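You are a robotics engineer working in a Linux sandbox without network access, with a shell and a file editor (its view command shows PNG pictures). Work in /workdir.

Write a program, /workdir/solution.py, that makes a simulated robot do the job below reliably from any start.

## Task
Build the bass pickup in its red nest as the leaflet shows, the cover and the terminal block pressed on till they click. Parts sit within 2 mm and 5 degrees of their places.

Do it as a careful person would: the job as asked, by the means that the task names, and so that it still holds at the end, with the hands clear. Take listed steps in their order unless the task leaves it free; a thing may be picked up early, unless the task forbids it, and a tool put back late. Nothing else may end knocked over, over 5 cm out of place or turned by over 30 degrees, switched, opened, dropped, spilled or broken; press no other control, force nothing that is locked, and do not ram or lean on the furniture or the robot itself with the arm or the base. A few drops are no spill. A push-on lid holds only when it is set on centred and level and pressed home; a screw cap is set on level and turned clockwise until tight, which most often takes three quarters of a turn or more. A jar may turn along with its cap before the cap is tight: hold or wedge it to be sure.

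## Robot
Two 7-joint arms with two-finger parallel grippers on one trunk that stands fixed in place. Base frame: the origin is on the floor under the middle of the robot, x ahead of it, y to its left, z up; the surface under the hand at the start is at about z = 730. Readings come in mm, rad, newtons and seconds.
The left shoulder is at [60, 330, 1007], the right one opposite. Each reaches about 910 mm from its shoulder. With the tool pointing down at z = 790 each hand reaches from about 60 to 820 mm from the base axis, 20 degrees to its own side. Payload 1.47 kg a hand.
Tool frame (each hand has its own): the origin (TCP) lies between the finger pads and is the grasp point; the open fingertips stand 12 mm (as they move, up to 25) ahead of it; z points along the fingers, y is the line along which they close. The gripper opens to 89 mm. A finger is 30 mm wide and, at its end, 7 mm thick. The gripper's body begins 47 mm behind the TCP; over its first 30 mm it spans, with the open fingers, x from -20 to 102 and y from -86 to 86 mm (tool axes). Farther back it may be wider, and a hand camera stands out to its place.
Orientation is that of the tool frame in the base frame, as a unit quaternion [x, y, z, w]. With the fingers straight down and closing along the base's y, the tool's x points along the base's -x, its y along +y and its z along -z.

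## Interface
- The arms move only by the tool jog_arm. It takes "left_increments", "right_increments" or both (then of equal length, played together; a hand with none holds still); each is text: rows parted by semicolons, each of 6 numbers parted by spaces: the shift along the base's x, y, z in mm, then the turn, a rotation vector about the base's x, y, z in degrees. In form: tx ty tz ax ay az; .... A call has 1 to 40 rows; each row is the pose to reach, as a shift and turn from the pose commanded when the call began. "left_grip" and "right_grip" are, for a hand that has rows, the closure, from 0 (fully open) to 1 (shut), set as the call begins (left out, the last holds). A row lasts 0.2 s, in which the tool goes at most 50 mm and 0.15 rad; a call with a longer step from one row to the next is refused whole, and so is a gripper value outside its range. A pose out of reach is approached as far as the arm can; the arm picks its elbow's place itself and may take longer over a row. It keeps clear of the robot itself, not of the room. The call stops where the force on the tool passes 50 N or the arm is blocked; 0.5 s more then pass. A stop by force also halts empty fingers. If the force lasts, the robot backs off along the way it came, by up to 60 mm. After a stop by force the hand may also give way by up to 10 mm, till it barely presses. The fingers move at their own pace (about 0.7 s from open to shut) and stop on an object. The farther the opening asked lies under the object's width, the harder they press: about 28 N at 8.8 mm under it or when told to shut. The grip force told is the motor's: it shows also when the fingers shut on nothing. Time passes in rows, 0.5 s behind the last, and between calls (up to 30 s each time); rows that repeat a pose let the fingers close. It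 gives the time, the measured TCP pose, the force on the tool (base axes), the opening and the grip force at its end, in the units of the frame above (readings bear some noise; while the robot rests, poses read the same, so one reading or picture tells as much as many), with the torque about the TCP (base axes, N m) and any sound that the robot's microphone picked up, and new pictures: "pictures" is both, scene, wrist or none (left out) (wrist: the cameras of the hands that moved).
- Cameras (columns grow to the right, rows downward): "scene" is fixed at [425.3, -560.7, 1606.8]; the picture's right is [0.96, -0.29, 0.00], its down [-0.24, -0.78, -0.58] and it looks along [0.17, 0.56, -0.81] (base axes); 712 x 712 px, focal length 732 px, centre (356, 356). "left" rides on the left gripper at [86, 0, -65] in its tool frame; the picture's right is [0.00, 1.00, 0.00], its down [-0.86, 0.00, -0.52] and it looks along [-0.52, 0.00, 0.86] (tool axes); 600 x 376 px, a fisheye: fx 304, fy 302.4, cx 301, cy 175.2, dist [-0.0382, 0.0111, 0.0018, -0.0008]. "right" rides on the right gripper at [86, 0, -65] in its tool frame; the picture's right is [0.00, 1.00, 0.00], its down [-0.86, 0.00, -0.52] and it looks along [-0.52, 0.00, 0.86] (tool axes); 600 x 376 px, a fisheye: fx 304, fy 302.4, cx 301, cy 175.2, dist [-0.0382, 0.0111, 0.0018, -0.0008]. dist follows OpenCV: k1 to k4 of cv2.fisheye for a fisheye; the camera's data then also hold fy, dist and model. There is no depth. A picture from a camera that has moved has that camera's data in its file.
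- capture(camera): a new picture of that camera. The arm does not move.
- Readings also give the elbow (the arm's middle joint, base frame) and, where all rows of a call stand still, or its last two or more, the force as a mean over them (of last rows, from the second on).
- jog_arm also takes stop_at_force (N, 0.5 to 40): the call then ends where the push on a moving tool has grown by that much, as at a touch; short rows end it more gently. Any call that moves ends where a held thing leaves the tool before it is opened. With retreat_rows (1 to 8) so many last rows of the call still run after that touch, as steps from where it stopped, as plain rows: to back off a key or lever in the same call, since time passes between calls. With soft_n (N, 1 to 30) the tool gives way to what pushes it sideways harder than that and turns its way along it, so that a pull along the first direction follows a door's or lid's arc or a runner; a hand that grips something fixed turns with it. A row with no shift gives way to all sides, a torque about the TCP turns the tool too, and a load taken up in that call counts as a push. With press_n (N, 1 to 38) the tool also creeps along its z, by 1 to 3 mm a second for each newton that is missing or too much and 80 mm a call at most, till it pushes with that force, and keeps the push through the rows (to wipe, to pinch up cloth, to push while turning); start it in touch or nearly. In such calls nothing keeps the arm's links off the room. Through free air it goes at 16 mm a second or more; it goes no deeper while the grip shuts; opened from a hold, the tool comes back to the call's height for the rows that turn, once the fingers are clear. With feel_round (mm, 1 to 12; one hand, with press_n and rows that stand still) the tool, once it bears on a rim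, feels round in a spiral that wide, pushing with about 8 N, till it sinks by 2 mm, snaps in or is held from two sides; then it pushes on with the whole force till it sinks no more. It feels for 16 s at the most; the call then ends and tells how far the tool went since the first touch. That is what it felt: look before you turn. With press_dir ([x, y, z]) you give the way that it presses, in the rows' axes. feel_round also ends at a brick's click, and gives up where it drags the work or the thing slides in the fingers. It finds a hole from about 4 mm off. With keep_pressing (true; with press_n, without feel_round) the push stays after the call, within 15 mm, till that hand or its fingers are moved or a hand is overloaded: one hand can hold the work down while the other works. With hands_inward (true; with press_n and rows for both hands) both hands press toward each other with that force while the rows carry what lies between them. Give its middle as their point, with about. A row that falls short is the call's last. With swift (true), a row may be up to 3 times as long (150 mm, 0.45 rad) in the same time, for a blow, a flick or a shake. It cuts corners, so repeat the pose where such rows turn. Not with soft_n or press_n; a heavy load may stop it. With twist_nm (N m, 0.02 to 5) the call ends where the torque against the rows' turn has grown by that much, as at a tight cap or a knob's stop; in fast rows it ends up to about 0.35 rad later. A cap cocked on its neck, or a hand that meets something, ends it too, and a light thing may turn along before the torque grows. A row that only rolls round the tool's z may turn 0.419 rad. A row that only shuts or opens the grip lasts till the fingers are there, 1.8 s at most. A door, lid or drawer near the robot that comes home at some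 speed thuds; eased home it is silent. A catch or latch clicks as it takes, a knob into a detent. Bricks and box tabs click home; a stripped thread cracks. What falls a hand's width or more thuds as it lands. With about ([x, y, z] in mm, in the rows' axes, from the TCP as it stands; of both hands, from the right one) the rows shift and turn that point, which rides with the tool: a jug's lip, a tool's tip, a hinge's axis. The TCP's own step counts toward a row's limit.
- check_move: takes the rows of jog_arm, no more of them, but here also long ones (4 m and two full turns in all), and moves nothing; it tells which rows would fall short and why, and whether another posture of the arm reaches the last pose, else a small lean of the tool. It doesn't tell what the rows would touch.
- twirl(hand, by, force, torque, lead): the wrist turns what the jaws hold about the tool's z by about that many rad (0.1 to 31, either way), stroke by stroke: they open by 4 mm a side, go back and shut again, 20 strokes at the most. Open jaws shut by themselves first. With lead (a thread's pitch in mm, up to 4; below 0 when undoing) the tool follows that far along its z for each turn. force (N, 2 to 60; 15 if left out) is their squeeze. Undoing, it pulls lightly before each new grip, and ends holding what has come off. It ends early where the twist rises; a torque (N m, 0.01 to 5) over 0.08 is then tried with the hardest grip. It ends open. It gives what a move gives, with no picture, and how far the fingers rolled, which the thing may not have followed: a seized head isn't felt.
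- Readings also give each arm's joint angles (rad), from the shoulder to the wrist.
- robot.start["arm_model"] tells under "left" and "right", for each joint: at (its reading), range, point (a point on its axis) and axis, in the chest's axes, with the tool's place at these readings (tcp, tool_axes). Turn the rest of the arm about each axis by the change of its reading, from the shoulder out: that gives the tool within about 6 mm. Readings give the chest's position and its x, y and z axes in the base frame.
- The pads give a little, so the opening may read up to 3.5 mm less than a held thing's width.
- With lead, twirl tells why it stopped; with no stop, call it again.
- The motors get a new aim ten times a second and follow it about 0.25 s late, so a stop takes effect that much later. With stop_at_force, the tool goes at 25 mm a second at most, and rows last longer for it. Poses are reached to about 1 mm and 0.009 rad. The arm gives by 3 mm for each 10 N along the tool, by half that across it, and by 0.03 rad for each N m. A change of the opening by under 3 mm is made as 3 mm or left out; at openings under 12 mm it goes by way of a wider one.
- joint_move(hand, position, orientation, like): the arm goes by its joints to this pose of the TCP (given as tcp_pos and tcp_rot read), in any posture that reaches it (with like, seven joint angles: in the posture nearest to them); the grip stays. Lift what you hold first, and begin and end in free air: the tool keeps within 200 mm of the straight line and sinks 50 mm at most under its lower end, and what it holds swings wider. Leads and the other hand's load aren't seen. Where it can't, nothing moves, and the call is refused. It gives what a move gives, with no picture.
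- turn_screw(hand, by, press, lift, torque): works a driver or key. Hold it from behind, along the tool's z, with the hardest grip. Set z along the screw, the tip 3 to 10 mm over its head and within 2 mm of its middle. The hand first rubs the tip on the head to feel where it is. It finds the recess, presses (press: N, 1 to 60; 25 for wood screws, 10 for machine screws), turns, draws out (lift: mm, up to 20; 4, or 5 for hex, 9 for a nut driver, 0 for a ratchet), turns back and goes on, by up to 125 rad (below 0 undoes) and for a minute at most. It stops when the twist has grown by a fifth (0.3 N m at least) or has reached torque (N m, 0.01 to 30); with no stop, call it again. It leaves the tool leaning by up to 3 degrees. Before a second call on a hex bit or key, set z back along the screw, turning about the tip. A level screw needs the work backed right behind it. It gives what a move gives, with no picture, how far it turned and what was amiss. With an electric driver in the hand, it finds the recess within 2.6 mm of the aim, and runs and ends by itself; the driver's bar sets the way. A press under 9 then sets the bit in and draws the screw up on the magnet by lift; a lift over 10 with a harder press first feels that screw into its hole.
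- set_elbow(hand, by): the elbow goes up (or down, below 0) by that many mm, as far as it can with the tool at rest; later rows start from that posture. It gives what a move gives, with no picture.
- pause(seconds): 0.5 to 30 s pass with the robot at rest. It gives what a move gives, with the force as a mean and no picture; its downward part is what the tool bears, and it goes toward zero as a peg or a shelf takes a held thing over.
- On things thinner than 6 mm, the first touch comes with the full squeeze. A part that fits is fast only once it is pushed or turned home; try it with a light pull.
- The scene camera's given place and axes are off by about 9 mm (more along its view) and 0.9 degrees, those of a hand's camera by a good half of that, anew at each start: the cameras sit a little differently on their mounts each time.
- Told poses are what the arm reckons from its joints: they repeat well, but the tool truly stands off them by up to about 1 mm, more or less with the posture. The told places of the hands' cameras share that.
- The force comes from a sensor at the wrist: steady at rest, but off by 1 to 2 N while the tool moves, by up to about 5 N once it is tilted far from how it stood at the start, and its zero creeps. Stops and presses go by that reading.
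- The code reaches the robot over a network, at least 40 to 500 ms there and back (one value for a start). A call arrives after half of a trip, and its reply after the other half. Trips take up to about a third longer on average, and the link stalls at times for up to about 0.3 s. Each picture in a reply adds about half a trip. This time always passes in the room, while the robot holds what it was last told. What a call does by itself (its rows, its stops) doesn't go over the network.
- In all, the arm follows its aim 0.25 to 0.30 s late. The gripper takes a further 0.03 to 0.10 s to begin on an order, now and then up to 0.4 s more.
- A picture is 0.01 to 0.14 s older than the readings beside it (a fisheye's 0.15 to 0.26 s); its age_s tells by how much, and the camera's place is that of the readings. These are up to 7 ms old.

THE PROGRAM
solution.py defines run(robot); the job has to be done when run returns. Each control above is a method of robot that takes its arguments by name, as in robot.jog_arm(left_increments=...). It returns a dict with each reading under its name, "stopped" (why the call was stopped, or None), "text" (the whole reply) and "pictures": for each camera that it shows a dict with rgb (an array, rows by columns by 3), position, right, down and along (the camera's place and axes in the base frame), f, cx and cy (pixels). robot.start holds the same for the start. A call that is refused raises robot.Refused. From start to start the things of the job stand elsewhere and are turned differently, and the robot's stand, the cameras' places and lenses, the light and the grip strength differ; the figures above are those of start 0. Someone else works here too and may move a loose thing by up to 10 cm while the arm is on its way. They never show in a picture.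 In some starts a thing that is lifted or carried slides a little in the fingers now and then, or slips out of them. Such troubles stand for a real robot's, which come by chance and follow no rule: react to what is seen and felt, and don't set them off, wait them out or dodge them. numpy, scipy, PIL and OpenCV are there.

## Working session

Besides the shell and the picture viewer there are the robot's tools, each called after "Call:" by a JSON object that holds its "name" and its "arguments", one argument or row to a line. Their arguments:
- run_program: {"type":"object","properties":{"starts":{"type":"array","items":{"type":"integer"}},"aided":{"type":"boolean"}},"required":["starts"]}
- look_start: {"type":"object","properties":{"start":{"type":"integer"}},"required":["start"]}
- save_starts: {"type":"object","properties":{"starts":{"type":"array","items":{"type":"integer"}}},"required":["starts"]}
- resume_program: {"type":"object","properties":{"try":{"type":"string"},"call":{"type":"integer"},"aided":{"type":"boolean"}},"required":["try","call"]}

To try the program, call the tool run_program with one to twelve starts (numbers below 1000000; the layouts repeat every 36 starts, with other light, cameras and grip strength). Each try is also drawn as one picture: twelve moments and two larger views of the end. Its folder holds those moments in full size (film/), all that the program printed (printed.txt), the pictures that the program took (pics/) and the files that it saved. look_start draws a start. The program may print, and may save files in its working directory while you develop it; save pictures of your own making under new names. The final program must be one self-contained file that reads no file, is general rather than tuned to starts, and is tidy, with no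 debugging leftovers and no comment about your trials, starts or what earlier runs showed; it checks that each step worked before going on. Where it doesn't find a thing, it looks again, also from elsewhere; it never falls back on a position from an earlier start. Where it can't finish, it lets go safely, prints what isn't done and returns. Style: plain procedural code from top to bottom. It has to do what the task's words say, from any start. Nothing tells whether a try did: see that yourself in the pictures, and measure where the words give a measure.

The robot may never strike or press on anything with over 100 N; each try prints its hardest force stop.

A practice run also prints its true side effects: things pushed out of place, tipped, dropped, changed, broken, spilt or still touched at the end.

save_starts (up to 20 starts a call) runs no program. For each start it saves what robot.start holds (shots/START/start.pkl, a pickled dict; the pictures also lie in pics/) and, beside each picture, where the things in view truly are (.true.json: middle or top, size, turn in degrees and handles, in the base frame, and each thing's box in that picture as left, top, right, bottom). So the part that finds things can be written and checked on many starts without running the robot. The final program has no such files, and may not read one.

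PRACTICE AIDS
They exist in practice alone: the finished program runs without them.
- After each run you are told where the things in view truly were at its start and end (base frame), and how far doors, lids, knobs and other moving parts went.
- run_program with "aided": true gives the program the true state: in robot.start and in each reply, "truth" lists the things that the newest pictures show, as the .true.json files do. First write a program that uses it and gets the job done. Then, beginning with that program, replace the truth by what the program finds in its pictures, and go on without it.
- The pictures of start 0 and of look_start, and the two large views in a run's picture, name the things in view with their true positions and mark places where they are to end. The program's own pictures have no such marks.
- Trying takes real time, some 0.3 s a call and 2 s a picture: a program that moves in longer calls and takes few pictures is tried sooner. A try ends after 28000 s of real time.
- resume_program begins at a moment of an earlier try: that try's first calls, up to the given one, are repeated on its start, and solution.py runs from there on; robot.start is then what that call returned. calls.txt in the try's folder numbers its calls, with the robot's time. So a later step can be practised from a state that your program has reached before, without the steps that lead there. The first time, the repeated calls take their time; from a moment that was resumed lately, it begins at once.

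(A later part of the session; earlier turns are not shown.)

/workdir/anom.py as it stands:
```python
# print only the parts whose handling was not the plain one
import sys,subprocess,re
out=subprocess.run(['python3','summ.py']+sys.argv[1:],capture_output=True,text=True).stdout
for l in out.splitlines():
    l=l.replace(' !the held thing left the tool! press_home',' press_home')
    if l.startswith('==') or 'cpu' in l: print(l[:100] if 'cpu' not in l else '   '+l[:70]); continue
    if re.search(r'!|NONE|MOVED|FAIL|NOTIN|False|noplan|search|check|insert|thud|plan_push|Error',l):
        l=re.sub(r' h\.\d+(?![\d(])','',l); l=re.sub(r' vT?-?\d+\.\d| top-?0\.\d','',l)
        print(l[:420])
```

```bash
cd /workdir && python3 anom.py runs/038_* | cut -c1-220 | head -150
```

```text
== runs/038_start365
360 cream :  x w0.0 T(l t33 c26.0 stage FAIL) search_near cream True [814.17  65.14 74 x w22.8 T(l t26 c23.0 stage) set_down cream True xMOVED search_near cream True [575.84  25.64 74 x w22.0 T(l t7 c1.6) feel[-0.2,0.9,-
623 pole 3 :  x w9.4 T(r t14 c3.9) DROP at [710.41  17.22 831.77] insert pole 3 lost fit(-0.0,0.0,-2.6;0.0,0.0).14 fit(0.0,0.0,-3.7;0.0,0.0).03 search_near pole False check pole 3 NOT SEATED x w9.1 T(l t7 c3.4) feel[-0.9
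676 pole 4 :  x w9.4 T(l t7 c3.7) set_down pole True insert pole 4 back x w9.1 T(l t7 c3.7) in(0.1,-0.1,6.3/8.0) fit(0.1,-0.0,1.1;0.0,0.0).56
826 pole 7 :  x w9.4 T(l t7 c2.7) DROP at [691.19  21.18 836.83] insert pole 7 lost fit(0.0,-0.0,-3.2;0.0,0.0).07 fit(0.0,0.1,-3.5;0.0,0.0).31 check pole 7 NOT SEATED noplan xMOVED search_near pole True [643.28 -29.83 75
1047 pole 8 False :  search_near pole False MAP noplan xNONE search_near pole False search_near pole False MAP noplan xNONE search_near pole False
   1054.8 c340 cpu 105 elbow (597.9, 332) nest [702.49  23.01 762.21]
== runs/038_start369
558 pole 3 :  x w9.2 T(r t-0 c2.5) DROP at [712.88 -80.06 834.66] insert pole 3 lost fit(-0.0,0.0,-3.3;0.0,0.0).13 fit(0.0,-0.0,-3.4;0.0,0.0).06 search_near pole True [636.42 -42.63 743 check pole 3 NOT SEATED xMOVED x w
713 pole 7 :  x w9.5 T(r t-0 c2.1) DROP at [689.68 -80.36 834.46] insert pole 7 lost fit(0.0,0.1,-4.2;0.0,0.0).40 fit(0.0,-0.0,-3.0;0.0,0.0).10 check pole 7 NOT SEATED noplan xMOVED search_near pole True [ 632.34 -122.96
   834.8 c359 cpu 46 elbow (595.0, 15) nest [702.48 -76.99 761.25]
== runs/038_start370
372 black :  x w22.4 T(l t14 c12.0 stage) h.47(0.0,-1.5,-0.3) set_down black True x w21.9 T(l t-0 c1.5) set_down black True insert black bobbin back x w21.9 T(l t-0 c1.5) feel[-0.4,-0.5,0.7]? in(0.2,-1.1,5.4/4.9) fit(0.3
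530 pole 3 :  x w9.7 T(r t-0 c2.1) DROP at [665.17 -30.76 832.46] insert pole 3 lost fit(-0.0,-0.0,-3.2;0.0,0.0).03 fit(0.0,0.0,-3.4;0.0,0.0).07 search_near pole True [720.03 -61.6  744 check pole 3 NOT SEATED x w9.2 T(r
726 pole 7 :  x w9.2 T(r t-0 c2.1) DROP at [639.47 -31.76 835.56] insert pole 7 lost fit(-0.0,0.0,-3.7;0.0,0.0).21 fit(-0.1,-0.0,15.0;0.0,0.0).14 search_near pole False check pole 7 NOT SEATED x w9.2 T(r t-0 c2.1) feel[-
915 pole 8 :  search_near pole True [643.89 -25.08 800 xNONE search_near pole True [642.39 -25.58 800 w0.0 T(r t-0 c2.1 FAIL) search_near pole True [642.39 -25.08 800 xNONE search_near pole True [ 668.45 -147.34   x w9.2
963 cover :  xNONE search_near cover True [ 494.35 -217.03  w51.6 T(r t-0 c0.5) in(0.2,0.1,0.8/0.0) HEARD-snap press_home cover True
   1046.5 c433 cpu 80 elbow (554.1, 3) nest [652.39 -27.08 762.1 ]
== runs/038_start371
471 pole 3 :  x w9.7 T(r t-0 c2.1) HEARD-thud DROP at [665.47 -29.52 832.26] insert pole 3 lost fit(0.0,0.0,-3.8;0.0,0.0).02 fit(-0.0,0.0,-3.7;0.0,0.0).04 search_near pole True [ 582.6   -23.36   check pole 3 NOT SEATED 
737 pole 7 :  x w9.2 T(r t-0 c2.3) DROP at [627.87 -39.52 834.56] insert pole 7 lost search_near pole False x w9.7 T(r t-0 c2.1) h.56(1.6,0.1,0.1) h.56(1.6,0.1,0.1) h.62(1.7,0.1,0.1) feel[-1.3,1.2,-0.1]? in(-1.5,0.9,2.7/
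778 pole 8 :  search_near pole True [597.94 -53.96 750 x w9.2 T(r t-0 c2.3) in(0.3,-0.5,3.4/3.7) fit(0.0,0.0,-0.3;0.0,0.0).46
   875.6 c341 cpu 53 elbow (571.1, 16) nest [652.92 -25.39 761.31]
== runs/038_start373
142 baseplate :  MAP x w53.7 T(r t20 c5.8) !the held thing left the tool! insert baseplate lost search_near baseplate True [698.23 -42.4 x w53.9 T(r t29 c6.6) in(0.1,0.2,-0.2/0.0) fit(-0.3,0.2,0.5;0.4,-0.9).57
669 pole 3 :  x w9.7 T(r t-0 c2.1) DROP at [ 715.46 -130.49  835.71] insert pole 3 lost fit(-0.0,-0.0,-3.6;0.0,0.0).03 fit(0.1,-0.0,-3.3;0.0,0.0).07 search_near pole True [ 710.49 -248.77   check pole 3 NOT SEATED x w9.2
890 pole 7 :  x w9.2 T(r t-0 c2.1) DROP at [ 690.86 -129.59  836.81] insert pole 7 lost fit(-0.0,-0.0,-3.4;0.0,0.0).12 fit(0.0,-0.0,-3.6;0.0,0.0).04 search_near pole False check pole 7 NOT SEATED x w9.7 T(r t-0 c2.1) in(
1159 pole 8 False :  search_near pole False MAP search_near pole False MAP
   1167.3 c388 cpu 79 elbow (553.1, 3) nest [ 702.81 -127.25  762.14]
== runs/038_start376
356 cream :  x w22.1 T(r t46 c33.7 stage) set_down cream True xMOVED search_near cream True [619.08 -19.04 74 x w22.1 T(r t-0 c0.1) feel[0.1,0.6,-10.1] in(0.8,0.7,3.0/0.0) fit(-0.6,-0.1,0.5;-0.0,0.6).93
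550 pole 3 :  x w9.6 T(r t7 c2.7) DROP at [ 718.77 -134.55  837.28] insert pole 3 lost search_near pole False x w9.2 T(r t-0 c2.1) h.71(1.7,-0.0,0.1) in(-0.0,0.1,3.5/3.7) fit(-0.0,0.0,1.2;0.0,0.0).46
706 pole 7 :  x w9.6 T(r t-0 c2.1) DROP at [ 689.87 -130.15  835.48] insert pole 7 lost fit(-0.0,-0.0,-3.1;0.0,0.0).18 fit(0.0,-0.0,-3.5;0.0,0.0).04 search_near pole True [ 649.22 -193.46   check pole 7 NOT SEATED x w9.6
901 pole 8 False :  search_near pole False MAP search_near pole True [ 753.   -149.45   x noplan xNONE search_near pole False
   906.1 c318 cpu 76 elbow (553.0, 3) nest [ 702.78 -126.79  761.92]
== runs/038_start377
489 pole 3 :  x w9.7 T(l t-0 c2.8) DROP at [701.01  52.25 836.12] insert pole 3 lost search_near pole True [681.16  21.93 778 x w9.7 T(l t7 c2.7) feel[1.1,0.6,-13.6] in(1.3,0.7,1.6/3.7) fit(0.0,-0.2,0.2;0.0,0.0).63
736 pole 7 :  x w9.7 T(r t14 c3.9) DROP at [686.99  68.15 839.68] insert pole 7 lost fit(-0.0,0.0,-3.1;0.0,0.0).23 fit(0.0,-0.1,-3.2;0.0,0.0).08 search_near pole True [705.37 -28.44 744 check pole 7 NOT SEATED x w9.2 T(r
   921.5 c373 cpu 46 elbow (596.0, 150) nest [702.66  72.43 762.04]
== runs/038_start378
459 pole 3 :  x w9.2 T(l t7 c3.3) DROP at [716.43  19.41 842.7 ] insert pole 3 lost fit(0.1,-0.0,-3.5;0.0,0.0).07 fit(0.1,-0.2,18.4;0.0,0.0).18 search_near pole True [644.04  10.29 751 check pole 3 NOT SEATED x w9.6 T(l 
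517 pole 4 :  x w9.6 T(r t7 c3.6) set_down pole True insert pole 4 back x w9.6 T(r t7 c3.6) in(0.5,0.0,4.9/6.1) fit(0.0,0.0,1.3;0.0,0.0).41
701 pole 7 :  x w9.6 T(r t7 c3.1) DROP at [688.47  20.89 841.9 ] insert pole 7 lost fit(-0.0,0.0,-3.1;0.0,0.0).18 fit(0.0,-0.0,-3.5;0.0,0.0).06 search_near pole True [698.31 -86.77 744 check pole 7 NOT SEATED x w9.2 T(r 
   926.5 c386 cpu 49 elbow (590.3, 215) nest [702.46  23.16 762.18]
== runs/038_start388
285 cream :  xMOVED x w22.0 T(l t26 c15.8 stage) set_down cream True x w22.0 T(l t-0 c0.3) feel[-0.4,0.9,-11.0] in(-0.3,0.4,-0.6/0.0) fit(0.5,-0.0,-0.5;-0.3,-0.6).90
493 pole 3 :  x w9.6 T(r t-0 c2.1) DROP at [665.18 -31.12 835.47] insert pole 3 lost fit(0.0,-0.0,-3.6;0.0,0.0).04 fit(-0.0,-0.0,-3.5;0.0,0.0).06 search_near pole True [ 647.29 -142.16   check pole 3 NOT SEATED x w9.3 T(
701 pole 7 :  x w9.6 T(r t-0 c2.1) DROP at [640.18 -31.52 832.07] insert pole 7 lost fit(-0.0,0.0,-3.8;0.0,0.0).24 fit(0.0,-0.0,-3.5;0.0,0.0).05 search_near pole True [569.73 -47.99 744 check pole 7 NOT SEATED xNONE sear
825 pole 8 :  x w9.3 T(r t-0 c3.7 stage) h.47(0.1,3.0,0.0) set_down pole True x w9.3 T(r t-26 c16.3 stage) !the held thing left the tool! set_down pole False search_near pole True [542.92   4.57 744 x w9.3 T(l t-26 c16.3
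   973.2 c398 cpu 48 elbow (582.2, 250) nest [652.73 -26.6  761.64]
== runs/038_start391
364 cream :  x w0.0 T(l t20 c17.2 stage FAIL) search_near cream True [865.5  211.49 74 x w22.0 T(l t26 c15.5 stage) set_down cream True x w22.0 T(r t-0 c0.1) in(0.4,0.2,0.9/0.0) fit(0.1,0.1,0.7;-0.0,0.6).93
562 pole 3 :  x w9.7 T(r t-0 c2.1) DROP at [663.35 -79.43 832.14] insert pole 3 lost fit(-0.0,0.1,-3.3;0.0,0.0).15 fit(-0.1,-0.0,9.7;0.0,0.0).20 search_near pole True [482.68 -57.51 754 check pole 3 NOT SEATED xNONE x w9
856 pole 7 :  x w9.7 T(r t-0 c2.3) DROP at [636.25 -83.23 841.24] insert pole 7 lost fit(-0.0,0.0,-3.6;0.0,0.0).15 fit(0.0,0.0,-3.4;0.0,0.0).08 search_near pole True [568.51 -71.8  744 check pole 7 NOT SEATED xNONE searc
936 pole 8 :  xNONE xMOVED search_near pole True [567.24 -72.39 744 w9.7 T(r t-26 c16.6 stage) set_down pole True x w9.7 T(r t-0 c2.1) in(0.2,-0.4,3.5/3.7) fit(0.1,0.2,-0.0;0.0,0.0).66
   1089.1 c384 cpu 60 elbow (595.9, 15) nest [652.45 -76.89 762.19]
== runs/038_start392
226 magnet :  x w12.2 T(l t-0 c0.4) !the held thing left the tool! insert magnet lost search_near magnet True [630.58 265.48 7 x w12.2 T(l t-0 c0.4) feel[1.2,-0.3,0.0] in(1.4,-0.4,-0.1/0.1) fit(0.3,0.2,-0.4;2.4,0.1).71
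392 pole 2 :  x w9.1 T(r t7 c3.6) !the held thing left the tool! insert pole 2 lost search_near pole True [688.73 -46.31 750 x w9.1 T(r t7 c3.6) in(-0.2,-0.1,6.6/7.5) fit(-0.0,-0.0,0.7;0.0,0.0).64
494 pole 3 :  x w9.1 T(r t7 c3.2) DROP at [662.6   71.37 843.12] insert pole 3 lost fit(-0.0,0.0,-3.5;0.0,0.0).03 fit(-0.1,-0.0,17.2;0.0,0.0).51 check pole 3 NOT SEATED xMOVED search_near pole True [660.37 -72.27 744 x w
707 pole 7 :  x w9.5 T(l t-0 c2.1) DROP at [640.    68.63 836.28] insert pole 7 lost fit(0.0,-0.0,-3.3;0.0,0.0).07 fit(-0.0,0.0,-3.5;0.0,0.0).19 search_near pole True [599.87  27.02 744 check pole 7 NOT SEATED noplan x w
898 pole 8 :  noplan x w22.0 T(l t7 c8.9 stage) set_down pole True x w9.1 T(l t-26 c16.5 stage) !the held thing left the tool! set_down pole False search_near pole False search_near pole True [540.72 -46.34 744 x w9.1 T(
1018 block :  xMOVED search_near block True [ 525.38 -258.67  x x w22.0 T(r t-22 c10.9 stage) set_down block True x w22.0 T(r t0 c0.5) in(-0.4,-0.4,0.1/0.0) HEARD-snap press_home block True
   1022.2 c442 cpu 63 elbow (611.1, 149) nest [652.78  73.3  761.85]
== runs/038_start395
214 spacer 2 :  x w5.4 T(l t7 c3.0) feel[0.3,0.8,0.2] feel[-0.1,0.3,0.2] NOTIN(0.5,0.8,1.4/1.0) feel[-0.1,-1.6,-0.1]? in(-0.4,-2.0,-0.3/1.0) fit(0.4,-0.2,-0.8;0.3,-0.1).49
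323 cream :  noplan x noplan search_near cream True [783.52 105.6  74 x w22.1 T(l t20 c4.0) in(0.2,0.0,0.0/0.0) fit(0.3,0.1,0.1;-0.0,-1.0).95
543 pole 3 :  x w9.5 T(r t-0 c2.1) DROP at [ 666.24 -130.22  831.99] insert pole 3 lost fit(-0.0,0.0,-3.0;0.0,0.0).06 fit(0.0,-0.0,-3.5;0.0,0.0).08 search_near pole False check pole 3 NOT SEATED x w9.5 T(r t-0 c2.2) feel
948 pole 7 :  x w9.5 T(r t-0 c2.1) DROP at [ 641.54 -129.42  831.39] insert pole 7 lost fit(-0.0,0.1,-3.9;0.0,0.0).32 fit(-0.1,0.1,15.3;0.0,0.0).29 check pole 7 NOT SEATED noplan xNONE search_near pole False search_near 
1142 pole 8 False :  search_near pole True [ 646.85 -125.82   xNONE search_near pole True [ 646.35 -124.82   w0.0 T(r t-0 c2.1 FAIL) search_near pole True [ 645.85 -124.82   x w0.0 T(r t-0 c2.2 FAIL) search_near pole Fal
   1146.9 c366 cpu 124 elbow (554.1, 3) nest [ 652.85 -127.32  761.61]
```

```bash
cd /workdir && cat src/a_geometry.py src/b_parts.py
```

```text
from itertools import product

import cv2
import numpy as np
from scipy import ndimage
from scipy.spatial.transform import Rotation

X, Y, Z = np.eye(3)


# ---------------------------------------------------------------- frames (4 x 4, mm)

def frame(place=(0, 0, 0), axes=None):
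    pose = np.eye(4)
    pose[:3, 3] = place
    if axes is not None:
        pose[:3, :3] = axes
    return pose


def turn(axis, degrees):
    return frame(axes=cv2.Rodrigues(np.asarray(axis, float) * np.radians(degrees))[0])


def shift(x=0.0, y=0.0, z=0.0):
    return frame((x, y, z))


def inverse(pose):
    return frame(-pose[:3, :3].T @ pose[:3, 3], pose[:3, :3].T)


def carry(pose, points):
    return np.asarray(points, float) @ pose[:3, :3].T + pose[:3, 3]


def nudge(six):
    """The frame of a shift (mm) and a rotation vector (degrees)."""
    return frame(six[:3], cv2.Rodrigues(np.radians(np.asarray(six[3:6], float)))[0])


def turn_between(start, goal):
    """Rotation vector (degrees, base axes) that takes one frame's axes to another's."""
    return np.degrees(Rotation.from_matrix(goal[:3, :3] @ start[:3, :3].T).as_rotvec())


def unit(vectors):
    vectors = np.asarray(vectors, float)
    return vectors / (np.linalg.norm(vectors, axis=-1, keepdims=True) + 1e-12)


def heading(direction):
    return np.degrees(np.arctan2(direction[1], direction[0]))


def lean(direction):
    """Degrees between a direction and straight up."""
    return np.degrees(np.arccos(np.clip(unit(direction)[2], -1, 1)))


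# ---------------------------------------------------------------- lenses

def to_pixels(lens, points):
    """Pixels of points given in the camera's own frame."""
    x, y, z = points[..., 0], points[..., 1], points[..., 2]
    if lens["dist"] is None:
        scale = 1 / np.maximum(z, 1e-6)
    else:
        radius = np.hypot(x, y) + 1e-9
        angle = np.arctan2(radius, z)
        square, (k1, k2, k3, k4) = np.minimum(angle, 1.5) ** 2, lens["dist"]
        scale = angle * (1 + square * (k1 + square * (k2 + square * (k3 + square * k4)))) / radius
    return np.stack([lens["cx"] + lens["fx"] * scale * x, lens["cy"] + lens["fy"] * scale * y], -1)


def sample(image, pixels):
    """Values of an image at an array of pixels of any shape."""
    flat = np.clip(pixels, -5, 5000).reshape(-1, 2).astype(np.float32)
    count = len(flat)
    flat = np.concatenate([flat, np.zeros((-count % 1024 or 1024, 2), np.float32)]).reshape(-1, 1024, 2)
    values = cv2.remap(image, flat, None, cv2.INTER_LINEAR, borderMode=cv2.BORDER_REPLICATE)
    return values.reshape(-1, *image.shape[2:])[:count].reshape(*pixels.shape[:-1], *image.shape[2:])


# ---------------------------------------------------------------- edge models
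# An edge model is an array with one row for each sample: its place, the edge's
# direction, the normals of the two faces that meet there, and, for the flank
# of a rod, the rod's signed radius.

def edge(start, end, face_a, face_b, step=2.0, radius=0.0):
    start, end = np.asarray(start, float), np.asarray(end, float)
    count = max(2, int(np.linalg.norm(end - start) / step + 0.37))
    places = start + (end - start) * ((np.arange(count) + 0.5) / count)[:, None]
    rest = np.r_[unit(end - start), face_a, face_b, radius]
    return np.hstack([places, np.tile(rest, (count, 1))])


def arc(x, y, z, radius, face=Z, outward=1, span=(0, 360), count=20):
    angles = np.radians(span[0] + (span[1] - span[0]) * (np.arange(count) + 0.5) / count)
    spokes = np.stack([np.cos(angles), np.sin(angles), np.zeros(count)], 1)
    return np.hstack([spokes * radius + (x, y, z), np.cross(Z, spokes), np.tile(face, (count, 1)),
                      spokes * outward, np.zeros((count, 1))])


def rim(x, y, z, length, width, corner=0.0, face=Z, outward=1, step=2.0):
    """The outline of a level rectangle with rounded corners."""
    a, b = length / 2, width / 2
    clip = max(corner, 0.6)
    pieces = []
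    for s in (1, -1):
        pieces.append(edge((x - a + clip, y + s * b, z), (x + a - clip, y + s * b, z), face, Y * s * outward, step))
        pieces.append(edge((x + s * a, y - b + clip, z), (x + s * a, y + b - clip, z), face, X * s * outward,
                           min(step, width / 6)))
    if corner > 2.5:
        for k, (sx, sy) in enumerate(((1, 1), (-1, 1), (-1, -1), (1, -1))):
            pieces.append(arc(x + sx * (a - corner), y + sy * (b - corner), z, corner, face, outward,
                              (90 * k, 90 * k + 90), 8 if corner > 7 else 3))
    return np.vstack(pieces)


def rod(x, y, low, high, radius, step=1.5):
    return np.vstack([edge((x, y, low), (x, y, high), Z, -Z, step, s * radius) for s in (1, -1)])


def cuboid(x, y, low, high, length, width, step=2.0):
    posts = [edge((x + sx * length / 2, y + sy * width / 2, low + 0.5),
                  (x + sx * length / 2, y + sy * width / 2, high - 0.5), X * sx, Y * sy, step)
             for sx in (1, -1) for sy in (1, -1)]
    return np.vstack([rim(x, y, high, length, width, step=step),
                      rim(x, y, low, length, width, face=-Z, step=step), *posts])


def cube_faces():
    """The outlines of the six faces of a cube that spans -1 to 1, as rows of points."""
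    run, ones = np.linspace(-1, 1, 8), np.ones(8)
    square = np.stack([np.r_[run, ones, -run, -ones], np.r_[-ones, run, ones, -run], np.ones(32)], 1)
    return np.array([np.roll(square * side, axis, 1) for side in (1, -1) for axis in range(3)])


CUBE_FACES = cube_faces()


def box(x, y, low, high, length, width):
    """A solid block, as its frame and half sizes."""
    return shift(x, y, (low + high) / 2), np.array([length, width, high - low]) / 2


def moved(pose, boxes, grow=0.0):
    return [(pose @ centre, half + grow) for centre, half in boxes]


def hidden(eye, points, boxes):
    """Which points have one of the boxes between them and the eye."""
    result = np.zeros(len(points), bool)
    for centre, half in boxes:
        back = inverse(centre)
        origin = carry(back, eye)
        way = carry(back, points) - origin
        way[np.abs(way) < 1e-9] = 1e-9
        near, far = (-half - origin) / way, (half - origin) / way
        enter, leave = np.minimum(near, far).max(1), np.maximum(near, far).min(1)
        result |= (enter < leave) & (enter < 1) & (leave > 0)
    return result


def gap_to(points, boxes):
    """Distance of each point from the nearest box, negative inside it."""
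    result = np.full(len(points), 1e3)
    for centre, half in boxes:
        over = np.abs(carry(inverse(centre), points)) - half
        result = np.minimum(result, np.linalg.norm(np.maximum(over, 0), axis=1) + np.minimum(over.max(1), 0))
    return result


def lift_needed(tools, boxes, around):
    """For each tool frame, how far it must rise before its boxes clear the boxes around (below 0: room to spare)."""
    placed = tools[:, None] @ np.array([centre for centre, _ in boxes])
    halves = np.array([half for _, half in boxes])
    stands, sizes = np.array([centre for centre, _ in around]), np.array([half for _, half in around])
    extents = (np.abs(placed[..., :3, :3]) @ halves[..., None])[..., 0]
    spans = (np.abs(stands[:, :3, :3]) @ sizes[..., None])[..., 0]
    apart = placed[:, :, None, :3, 3] - stands[:, :3, 3]
    apart[..., :2] = np.abs(apart[..., :2])
    n, b, m = np.nonzero((apart < extents[:, :, None] + spans + (0, 0, 20)).all(-1))
    own, other = placed[n, b, :3, :3], stands[m, :3, :3]
    a, c = own.transpose(0, 2, 1), other.transpose(0, 2, 1)
    axes = np.concatenate([a, c, np.cross(a[:, :, None], c[:, None]).reshape(-1, 9, 3)], 1)
    touch = np.abs(axes @ own) @ halves[b, :, None] + np.abs(axes @ other) @ sizes[m, :, None] + 1e-4
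    offset = axes @ (placed[n, b, :3, 3] - stands[m, :3, 3])[..., None]
    rate = np.where(np.abs(axes[..., 2:]) < 1e-9, 1e-9, axes[..., 2:])
    first, second = ((-touch - offset) / rate)[..., 0], ((touch - offset) / rate)[..., 0]
    low, high = np.minimum(first, second).max(1), np.maximum(first, second).min(1)
    result = np.full(len(tools), -20.0)
    np.maximum.at(result, n[low < high], high[low < high])
    return result


# ---------------------------------------------------------------- the parts
# A part's frame lies in the middle of its body, with z up as the part sits in the
# pickup. The jaws take it across y. The nest's frame lies on its top, amid its guides,
# with x toward the header's end.

SIZE = {"baseplate": (126.4, 54, 5), "spacer": (62, 6, 6), "magnet": (62, 12, 6),
        "cream": (95, 22, 13), "black": (95, 22, 13), "pole": (9, 9, 22),
        "cover": (101.5, 52.2, 19.4), "block": (12, 22, 15), "pair of pins": (3, 26.4, 15)}
MIDDLE, ROW, PITCH, PIN, SIDE_POCKET, HEADER = -10.0, 11.7, 19.05, 42.7, 20.2, 54.5
HOLES = [(k - 1.5) * PITCH for k in range(4)]
NEST_HEIGHT, MAT_HEIGHT, REST_HEIGHT, GUIDE_HEIGHT = 22.0, 10.0, 8.0, 2.0

# The leaflet's steps: each part's name and its seat (the baseplate's on the nest, the others' on the baseplate).
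SEATS = {"baseplate": shift(0, 0, 2.5),
         "spacer 1": shift(MIDDLE, SIDE_POCKET, 3.2), "spacer 2": shift(MIDDLE, -SIDE_POCKET, 3.2),
         "magnet": shift(MIDDLE, 0, 3.2),
         "cream bobbin": shift(MIDDLE, ROW, 13), "black bobbin": shift(MIDDLE, -ROW, 13),
         **{f"pole {k + 1}": shift(MIDDLE + HOLES[k % 4], ROW if k < 4 else -ROW, 13.5) for k in range(8)},
         "cover": shift(MIDDLE, 0, 12.2), "block": shift(HEADER, 0, 10)}

# How far above its seat a part first meets what guides it, and from how high it may slide home alone.
ENTRY = {"baseplate": 2.5, "spacer": 2.5, "magnet": 2.5, "cream": 11.5, "black": 11.5,
         "pole": 16.5, "cover": 16.5, "block": 7.0}
SLIDE = {"baseplate": 0.5, "spacer": 1.1, "magnet": 0.6, "cream": 6.5, "black": 6.5,
         "pole": 10.0, "cover": 0.0, "block": 0.0}
# How far above its seat a part may stop and yet surely be in its guides; the bars are always felt in.
SURELY_IN = {"baseplate": 0.8, "spacer": -np.inf, "magnet": -np.inf, "cream": 3.0, "black": 3.0,
             "pole": 3.5, "cover": 3.0, "block": 1.5}
FEEL_FORCE = {"cover": 10, "block": 22}
SPACER_WIDTH = 6.05    # a spacer is higher than wide: in jaws that read more than this, it lies on its side
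BARS, BOBBINS, CLICKING = ("spacer", "magnet"), ("cream", "black"), ("cover", "block")


def kind_of(name):
    return name.split()[0]


def edges_of_nest():
    guides = [rim(s * 67, 0, 1.8, 6, 40) for s in (1, -1)]
    guides += [rim(s * 55.7, t * 30.8, 1.8, 13.5, 6) for s in (1, -1) for t in (1, -1)]
    return np.vstack([rim(-2, 0, -1.9, 176, 90, 6, step=3), *guides])


def edges_of_baseplate():
    length, width, _ = SIZE["baseplate"]
    pieces = [rim(0, 0, 2.5, length, width, 3), rim(0, 0, -2.5, length, width, 3, face=-Z),
              cuboid(HEADER, 0, 2.5, 9.5, 5, 15, 1.2), rim(MIDDLE, 0, 2.5, 63.2, 13.1, outward=-1, step=3)]
    for s in (1, -1):
        pieces.append(rim(MIDDLE, s * SIDE_POCKET, 2.5, 63.2, 7, outward=-1, step=3))
        pieces += [rod(MIDDLE + t * PIN, s * ROW, 3.5, 14.5, 1.5) for t in (1, -1)]
    return np.vstack(pieces)


def edges_of_bobbin():
    return np.vstack([rim(0, 0, 6.5, 95, 22, 9), rim(0, 0, -6.5, 95, 22, 9, face=-Z),
                      *[arc(x, 0, 6.5, 5, outward=-1) for x in HOLES],
                      *[arc(s * PIN, 0, 6.5, 2, outward=-1, count=8) for s in (1, -1)]])


def edges_of_cover():
    length, width, height = SIZE["cover"]
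    return np.vstack([rim(0, 0, height / 2, length, width, 3), rim(0, 0, -height / 2, length, width, 3, face=-Z),
                      *[arc(x, s * ROW, height / 2, 5.5, outward=-1, count=16) for x in HOLES for s in (1, -1)]])


def edges_of_pole():
    return np.vstack([arc(0, 0, 11, 4, count=24), arc(0, 0, -11, 4, face=-Z, count=24), rod(0, 0, -9.5, 9.5, 4.5)])


EDGES = {"nest": edges_of_nest(), "baseplate": edges_of_baseplate(),
         "spacer": cuboid(0, 0, -3, 3, 62, 6), "magnet": cuboid(0, 0, -3, 3, 62, 12),
         "cream": edges_of_bobbin(), "black": edges_of_bobbin(), "pole": edges_of_pole(),
         "cover": edges_of_cover(), "block": cuboid(0, 0, -7.5, 7.5, 12, 22, 1.2)}

# The leaflet's frame lies amid the foot of its sheet, which leans back on a stand.
SHEET = turn(Y, 29)
EDGES["leaflet"] = np.vstack([edge(*carry(SHEET, [(1, s * 210.5, 10), (1, s * 210.5, 150)]), -SHEET[:3, 0], s * Y, 3)
                              for s in (1, -1)])

OUTLINES = {kind: np.vstack([rim(0, 0, s * height / 2, length, width, corner, face=s * Z) for s in (1, -1)])
            for kind, corner in (("baseplate", 3), ("cream", 9), ("black", 9), ("cover", 3))
            for length, width, height in [SIZE[kind]]}
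OUTLINES.update({kind: EDGES[kind] for kind in ("spacer", "magnet", "pole", "block")})
OUTLINES["disc"] = arc(0, 0, 11, 4.2, count=32)
OUTLINES["disc"][:, 9:12] -= 1.5 * Z

SOLIDS = {kind: [(frame(), np.array(size) / 2)] for kind, size in SIZE.items()}
SOLIDS["baseplate"] += [box(HEADER, 0, 2.5, 9.5, 5, 15)]
SOLIDS["baseplate"] += [box(MIDDLE + t * PIN, s * ROW, 2.5, 17.5, 3, 3) for s in (1, -1) for t in (1, -1)]
SOLIDS["nest"] = [box(-2, 0, -NEST_HEIGHT, 0, 176, 90), *[box(s * 67, 0, 0, GUIDE_HEIGHT, 6, 40) for s in (1, -1)],
                  *[box(s * 55.7, t * 30.8, 0, GUIDE_HEIGHT, 13.5, 6) for s in (1, -1) for t in (1, -1)]]
SOLIDS["leaflet"] = (moved(SHEET, [box(2.5, 0, 0, 340, 19, 423)])
                     + [box(100, 0, 0, 4, 196, 423), box(145, 0, 0, 170, 106, 423)])


def spins_of(kind):
    """The turns about its own z that leave a part looking the same."""
    step = {"baseplate": 360, "pole": 15}.get(kind, 180)
    return np.array([turn(Z, angle) for angle in range(0, 360, step)])


def is_slim(kind):
    return SIZE[kind][0] > 4 * SIZE[kind][1]


def on_side(pose):
    return abs(pose[2, 1]) > 0.85


def roll_of(pose):
    """How many degrees a part is rolled about its y, away from upright, to the nearest quarter turn."""
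    return 0 if on_side(pose) else int(90 * round(np.degrees(np.arctan2(-pose[2, 0], pose[2, 2])) / 90)) % 360


def lying(pose):
    """The quarter turns by which a part lies away from upright."""
    return turn(X, 90 * np.sign(pose[2, 1])) if on_side(pose) else turn(Y, roll_of(pose))


def resting(kind, pose):
    """A frame amid a part with z up as it lies, and the part's sizes along that frame's axes."""
    return pose @ inverse(lying(pose)), np.abs(lying(pose)[:3, :3]) @ SIZE[kind]


def corners_of(kind):
    return np.array(list(product((-0.5, 0.5), repeat=3))) * SIZE[kind]


def half_height(kind, pose):
    return np.abs(pose[2, :3]) @ SIZE[kind] / 2
```

```bash
cd /workdir && cat src/c_motion.py
```

```text
# ---------------------------------------------------------------- what is known

HANDS = ("right", "left")
SIDE = {"left": 1, "right": -1}
DOWN = turn(Y, 180)
MOUNT = frame((86.2, 0, -65), np.array([[0, 1, 0], [-0.8563, 0, -0.5165], [-0.5165, 0, 0.8563]]).T)
ELBOW_OUT = [-1.0, 1.5, 2.0, 1.96, -1.3, 1.95, -2.1]
FULL_OPEN = 89.0
ELBOW_ROOM = 695.0    # how far to the side of the nest an elbow may go, for the room's wall

session = {}    # the robot, and the hand that is at work
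arms = {}       # for each hand: its last readings and its camera's calibration
bench = {}      # the nest, the mat and the fixed things around them
loose = {}      # for each kind, the poses of the parts that lie about
fitted = {}     # for each part that is in, its pose on the baseplate (the baseplate's on the nest)


def pose_in_nest(name):
    on_nest = bench["nest"] @ fitted.get("baseplate", SEATS["baseplate"])
    return on_nest if name == "baseplate" else on_nest @ fitted[name]


def missing():
    return [name for name in SEATS if name not in fitted]


def still_wanted(kind):
    return sum(kind_of(name) == kind for name in missing())


def assembly(berths={}):
    """Boxes for the nest and all that is in it, some kinds with a berth around them."""
    boxes = moved(bench["nest"], SOLIDS["nest"])
    for name in fitted:
        boxes += moved(pose_in_nest(name), SOLIDS[kind_of(name)], berths.get(kind_of(name), 0) * (X + Y))
    return boxes


def others(kind, but):
    """The poses of the loose parts of a kind, except for one that lies at that pose."""
    return [pose for pose in loose[kind] if but is None or not np.allclose(pose[:2, 3], but[:2, 3])]


def obstacles(but=None):
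    """Boxes for all that a hand could hit, except the loose part at that pose."""
    if "racks" not in bench:
        return [box(650, 0, 600, 800, 900, 1400)]
    boxes = bench["floors"] + bench["leaflet"] + bench["racks"] + assembly({"pole": 0.7, "cover": 3.5})
    boxes += moved(bench["nest"], SOLIDS["nest"][:1], (1.5, 1.5, 0))
    for kind in loose:
        boxes += [solid for pose in others(kind, but) for solid in moved(pose, SOLIDS[kind], (2.5, 2.5, 1.0))]
    return boxes


# ---------------------------------------------------------------- the arms

def fingertip(width):
    """How far the fingertips stand ahead of the TCP at an opening."""
    return np.sqrt(55 ** 2 - (width / 2 - 9) ** 2) - 29.6


def hand_boxes(narrow, wide):
    """Boxes, in the tool's frame, for all that the hand fills between two openings."""
    tip = fingertip(np.clip(18, narrow, wide))
    boxes = [box(0, 0, -47, tip - 40, 40, wide + 72), box(0, 0, -77, -47, 42, 172), box(82, 0, -110, -47, 44, 50),
             box(0, 0, -140, -77, 90, 130), box(0, 0, -200, -140, 160, 160), box(0, 0, -320, -200, 220, 220)]
    inner = narrow / 2 + 0.3
    for outer, back, front in ((wide / 2 + 7.6, tip - 16.5, tip), (wide / 2 + 12.6, tip - 40, tip - 16)):
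        boxes += [box(0, s * (inner + outer) / 2, back, front, 30, outer - inner) for s in (1, -1)]
    return boxes


def to_shoulder(hand, tools):
    """From the wrist to the shoulder, for one tool frame or a stack of them."""
    return np.array([60, 330 * SIDE[hand], 1007]) - (tools[..., :3, 3] - 246.8 * tools[..., :3, 2])


def to_elbow(hand, tools, outward):
    """From the wrist to the elbow, when that share of the arm's bend points out to the side."""
    way = to_shoulder(hand, tools)
    bend = np.sqrt(np.maximum(361 ** 2 - np.sum(way ** 2, -1, keepdims=True) / 4, 0))
    return 0.55 * way + outward * bend * SIDE[hand] * unit(np.cross(way, Z))


def side_room(hand, tools):
    """How much farther out to the side the elbow, the wrist and the hand could go."""
    wrist = 330 - SIDE[hand] * to_shoulder(hand, tools)[..., 1]
    out = np.max([wrist + SIDE[hand] * to_elbow(hand, tools, 0.92)[..., 1], wrist + 20,
                  SIDE[hand] * tools[..., 1, 3] + 70], 0)
    return ELBOW_ROOM + (SIDE[hand] * bench["nest"][1, 3] if "nest" in bench else -145) - out


def wrist_angle(hand, tools):
    """The angle (degrees) that the last joint would take, with the elbow held out to the side."""
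    elbow = to_elbow(hand, tools, 0.8)
    seen = np.arctan2(np.sum(elbow * tools[..., :3, 1], -1), np.sum(elbow * tools[..., :3, 0], -1))
    return (SIDE[hand] * np.degrees(seen) + 10.6) % 360 - 180


def strain(hand, tools):
    """How awkward tool frames are for an arm: zero at ease, infinite out of reach."""
    way = to_shoulder(hand, tools)
    span = np.linalg.norm(way, axis=-1)
    along = np.sum(way * tools[..., :3, 2], -1)
    stretch = np.hypot(along, np.sqrt(span ** 2 - along ** 2) - 76)
    wrist, room = np.abs(wrist_angle(hand, tools)), side_room(hand, tools)
    across = -SIDE[hand] * tools[..., 1, 3]
    cost = sum(np.maximum(excess, 0) ** 2 for excess in (
        (stretch - 615) / 20, (wrist - 130) / 15, (along / span - 0.3) / 0.2, (380 - span) / 40,
        (20 - room) / 12, (across - 180) / 25))
    beyond = (stretch > 641) | (wrist > 158) | (along > 0.65 * span) | (span < 300) | (room < 0) | (across > 230)
    return np.where(beyond | (tools[..., 2, 2] > -0.53), np.inf, cost)


def note(reply):
    """Take over a reply's readings, and return a view for each hand camera's picture in it."""
    views = {}
    session["clicks"] += any(word in str(reply.get("heard")) for word in ("click", "snap"))
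    for hand, arm in arms.items():
        arm.update(told=frame(reply[hand + "_tcp_pos"], Rotation.from_quat(reply[hand + "_tcp_rot"]).as_matrix()),
                   width=reply[hand + "_width"], squeeze=reply[hand + "_gripper_force"],
                   force=np.array(reply[hand + "_force"]), wrist=np.degrees(reply[hand + "_joint angles"][6]))
        picture = reply["pictures"].get(hand)
        if picture:
            views[hand] = {"hand": hand, "told": arm["told"], "width": arm["width"], "rgb": picture["rgb"],
                           "light": (picture["rgb"].astype(np.float32) / 255) ** 2.2,
                           "fx": picture["f"], "fy": picture["fy"], "cx": picture["cx"], "cy": picture["cy"],
                           "dist": list(picture["dist"])}
    return views


def tool(hand):
    return frame(arms[hand]["offset"]) @ arms[hand]["told"]


def aim(hand):
    """The pose that a hand was last told to take. The tool stands within a millimetre of it."""
    return frame(arms[hand]["offset"]) @ arms[hand]["aim"]


def settle(hand, sent=None):
    """Keep track of a hand's aim: the pose that it was sent to, drawn toward the readings."""
    arm = arms[hand]
    arm["aim"] = arm["told"]
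    if sent is not None:
        way, swing = (sent - tool(hand))[:3, 3], turn_between(tool(hand), sent)
        if np.linalg.norm(way) < 2 and np.linalg.norm(swing) < 1.5:
            arm["aim"] = frame(arm["told"][:3, 3] + 0.75 * way, (turn(swing, 0.75) @ arm["told"])[:3, :3])


def raised(pose, height, up=Z):
    return frame(height * up) @ pose


def between(start, goal, step=45.0):
    """Frames on the straight, shortest way to a goal, each within one row of the last."""
    way, swing = goal[:3, 3] - start[:3, 3], turn_between(start, goal)
    count = max(1, int(np.ceil(max(np.linalg.norm(way) / step, np.linalg.norm(swing) / 8))))
    return [frame(start[:3, 3] + way * k / count, (turn(swing, k / count) @ start)[:3, :3])
            for k in range(1, count + 1)]


def rows_text(start, frames):
    rows = [np.r_[pose[:3, 3] - start[:3, 3], turn_between(start, pose)] for pose in frames]
    return "; ".join(" ".join(f"{value:.3f}" for value in row) for row in rows)


def jog(hand, frames, opening=None, look=False, **options):
    """Move a hand through frames. Returns the reply, with the view under "view" if one was asked for."""
    frames = list(frames) + [frames[-1]] * (2 if look else 0)
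    if opening is not None:
        options[hand + "_grip"] = float(np.clip(1 - opening / FULL_OPEN, 0, 1))
    while True:
        frames = [pose for here, there in zip([aim(hand), *frames], frames) for pose in between(here, there, 48)]
        rows, frames = frames[:40], frames[40:]
        options[hand + "_increments"] = rows_text(aim(hand), rows)
        reply = session["robot"].jog_arm(pictures="wrist" if look and not frames else "none", **options)
        reply["view"] = note(reply).get(hand)
        settle(hand, None if reply["stopped"] or "press_n" in options else rows[-1])
        if not frames or reply["stopped"]:
            return reply


def route(hand, start, goal, wrist):
    """Frames from start to goal, with the hand turning the way round that its wrist allows."""
    swing = np.cross(start[:3, 2], goal[:3, 2])
    swing = unit(swing) * np.degrees(np.arctan2(np.linalg.norm(swing), start[:3, 2] @ goal[:3, 2]))
    twist = heading((turn(swing, 1) @ start)[:3, :3].T @ goal[:3, 0])
    twist += 360 * round((SIDE[hand] * (wrist - wrist_angle(hand, goal)) - twist) / 360)
    way = goal[:3, 3] - start[:3, 3]
    count = int(max(np.linalg.norm(way) / 40, (abs(twist) + np.linalg.norm(swing)) / 7.9)) + 1
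    return np.array([frame(start[:3, 3] + way * part, (turn(swing, part) @ start @ turn(Z, twist * part))[:3, :3])
                     for part in np.arange(count + 1) / count])


def safe_route(hand, goal, boxes):
    """A route that rises over all in its way, and swerves toward the robot round what is too tall."""
    start = aim(hand)
    straight = route(hand, start, goal, arms[hand]["wrist"])
    boxes, around = moved(frame(), boxes, 5.0), obstacles()
    choices = []
    for swerve in (0, 40, 80, 130):
        path = straight.copy()
        path[:, 0, 3] -= swerve * np.sin(np.linspace(0, np.pi, len(path))) ** 0.5
        needed = path[:, 2, 3] + lift_needed(path, boxes, around) + 6
        needed = ndimage.maximum_filter1d(np.maximum(needed, path[:, 2, 3]), 3, mode="nearest")
        path[:, 2, 3] = np.minimum(np.maximum.accumulate(needed), np.maximum.accumulate(needed[::-1])[::-1])
        excess = path[:, 2, 3].max() - straight[:, 2, 3].max()
        choices.append((max(excess - 60, 0) + 0.1 * swerve + 20 * np.isinf(strain(hand, path)).sum(), path))
        if choices[-1][0] <= 0.1 * swerve:
            break
    path = min(choices, key=lambda choice: choice[0])[1]
    frames = between(start, path[0], 15) + [path[0]] if path[0][2, 3] > start[2, 3] + 0.5 else []
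    for here, there in zip(path[:-1], path[1:]):
        frames += between(here, there)
    return frames + (between(path[-1], goal, 20) if path[-1][2, 3] > goal[2, 3] + 0.01 else [])


def travel(hand, goal, opening=None, load=(), look=False):
    """Bring a hand to a goal through free air, after the other hand has made room. It stops if its load falls."""
    other = session.get("hand")
    session["hand"] = hand
    if other not in (None, hand):
        park(other)
    width = arms[hand]["width"]
    boxes = hand_boxes(*sorted((width, width if opening is None else opening))) + list(load)
    for _ in range(3):
        reply = jog(hand, safe_route(hand, goal, boxes), opening, look)
        if not reply["stopped"] or (load and arms[hand]["width"] < width - 2.5):
            return reply
        jog(hand, between(aim(hand), frame((-15, 0, 35)) @ aim(hand), 10))
    raise RuntimeError(reply["stopped"])


def park(hand):
    """Take an empty hand out to its own side, turning it only as far as needed."""
    goals = np.array([shift(x, y * SIDE[hand], 950) @ turn(Z, yaw) @ DOWN
                      for x, y, yaw in product(range(420, 681, 65), (470, 440), range(0, 360, 15))])
    turning = np.abs(wrist_angle(hand, goals) - arms[hand]["wrist"])
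    goal = goals[np.argmin(strain(hand, goals) + turning / 40 + goals[:, 0, 3] / 150 - np.abs(goals[:, 1, 3]) / 50)]
    width = arms[hand]["width"]
    jog(hand, safe_route(hand, goal, hand_boxes(width, width)))


def viewpoint(hands, point, distance, sights=(Z,), yaw=None):
    """The hand and the tool frame that best see a point from one of these directions, and from about that yaw."""
    choices = []
    for hand in hands:
        across = unit(np.cross(Z, to_shoulder(hand, frame(point))))
        for tilt, angle, aside in product((0, 10, 20, 30, 40), range(0, 360, 15), (0, -22, 22)):
            pose = turn(across, tilt) @ turn(Z, angle) @ DOWN
            aim = pose @ MOUNT @ turn(X, 4) @ turn(Y, aside) @ shift(z=distance)
            pose[:3, 3] = point - aim[:3, 3]
            off = np.degrees(np.arccos(np.clip(np.max(unit(sights) @ -aim[:3, 2]), -1, 1)))
            away = (np.linalg.norm(turn_between(tool(hand), pose)) / 150 if yaw is None
                    else abs((angle - yaw + 180) % 360 - 180) / 20)
            choices.append((strain(hand, pose) + tilt / 10 + abs(aside) / 12 + (off / 22) ** 2 + away
                            + (0 if hand == session.get("hand") else 1), hand, pose))
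    costs, hands, poses = map(np.array, zip(*choices))
    costs += sum(1.5 * hidden(point, (poses @ MOUNT)[:, :3, 3] + aside * Y, bench["leaflet"]) for aside in (-45, 0, 45))
    costs[lift_needed(poses, hand_boxes(12, FULL_OPEN), obstacles()) >= -12] = np.inf
    return (str(hands[costs.argmin()]), poses[costs.argmin()]) if np.isfinite(costs.min()) else (None, None)


def get_ready(robot):
    """Take the first readings and swing both elbows out, which lets each hand cross the middle."""
    for known in (session, arms, bench, loose, fitted):
        known.clear()
    session.update(robot=robot, failed=[], askew=[], astray=set(), clicks=0)
    for hand in HANDS:
        arms[hand] = {"offset": np.zeros(3), "mount": MOUNT}
    note(robot.start)
    for hand, place in (("right", [480, -370, 980]), ("left", [540, 200, 980])):
        note(robot.joint_move(hand=hand, position=place, orientation=[0, 1, 0, 0], like=ELBOW_OUT))
        settle(hand)


def survey_pose(hand, x, y, z):
    """The tool frame that has a hand's camera look down on the bench from that place."""
    pose = turn(Z, 90 * SIDE[hand]) @ turn(Y, 15) @ DOWN
    pose[:3, 3] = np.array([x, y, z]) - (pose @ MOUNT)[:3, 3]
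    return pose
```

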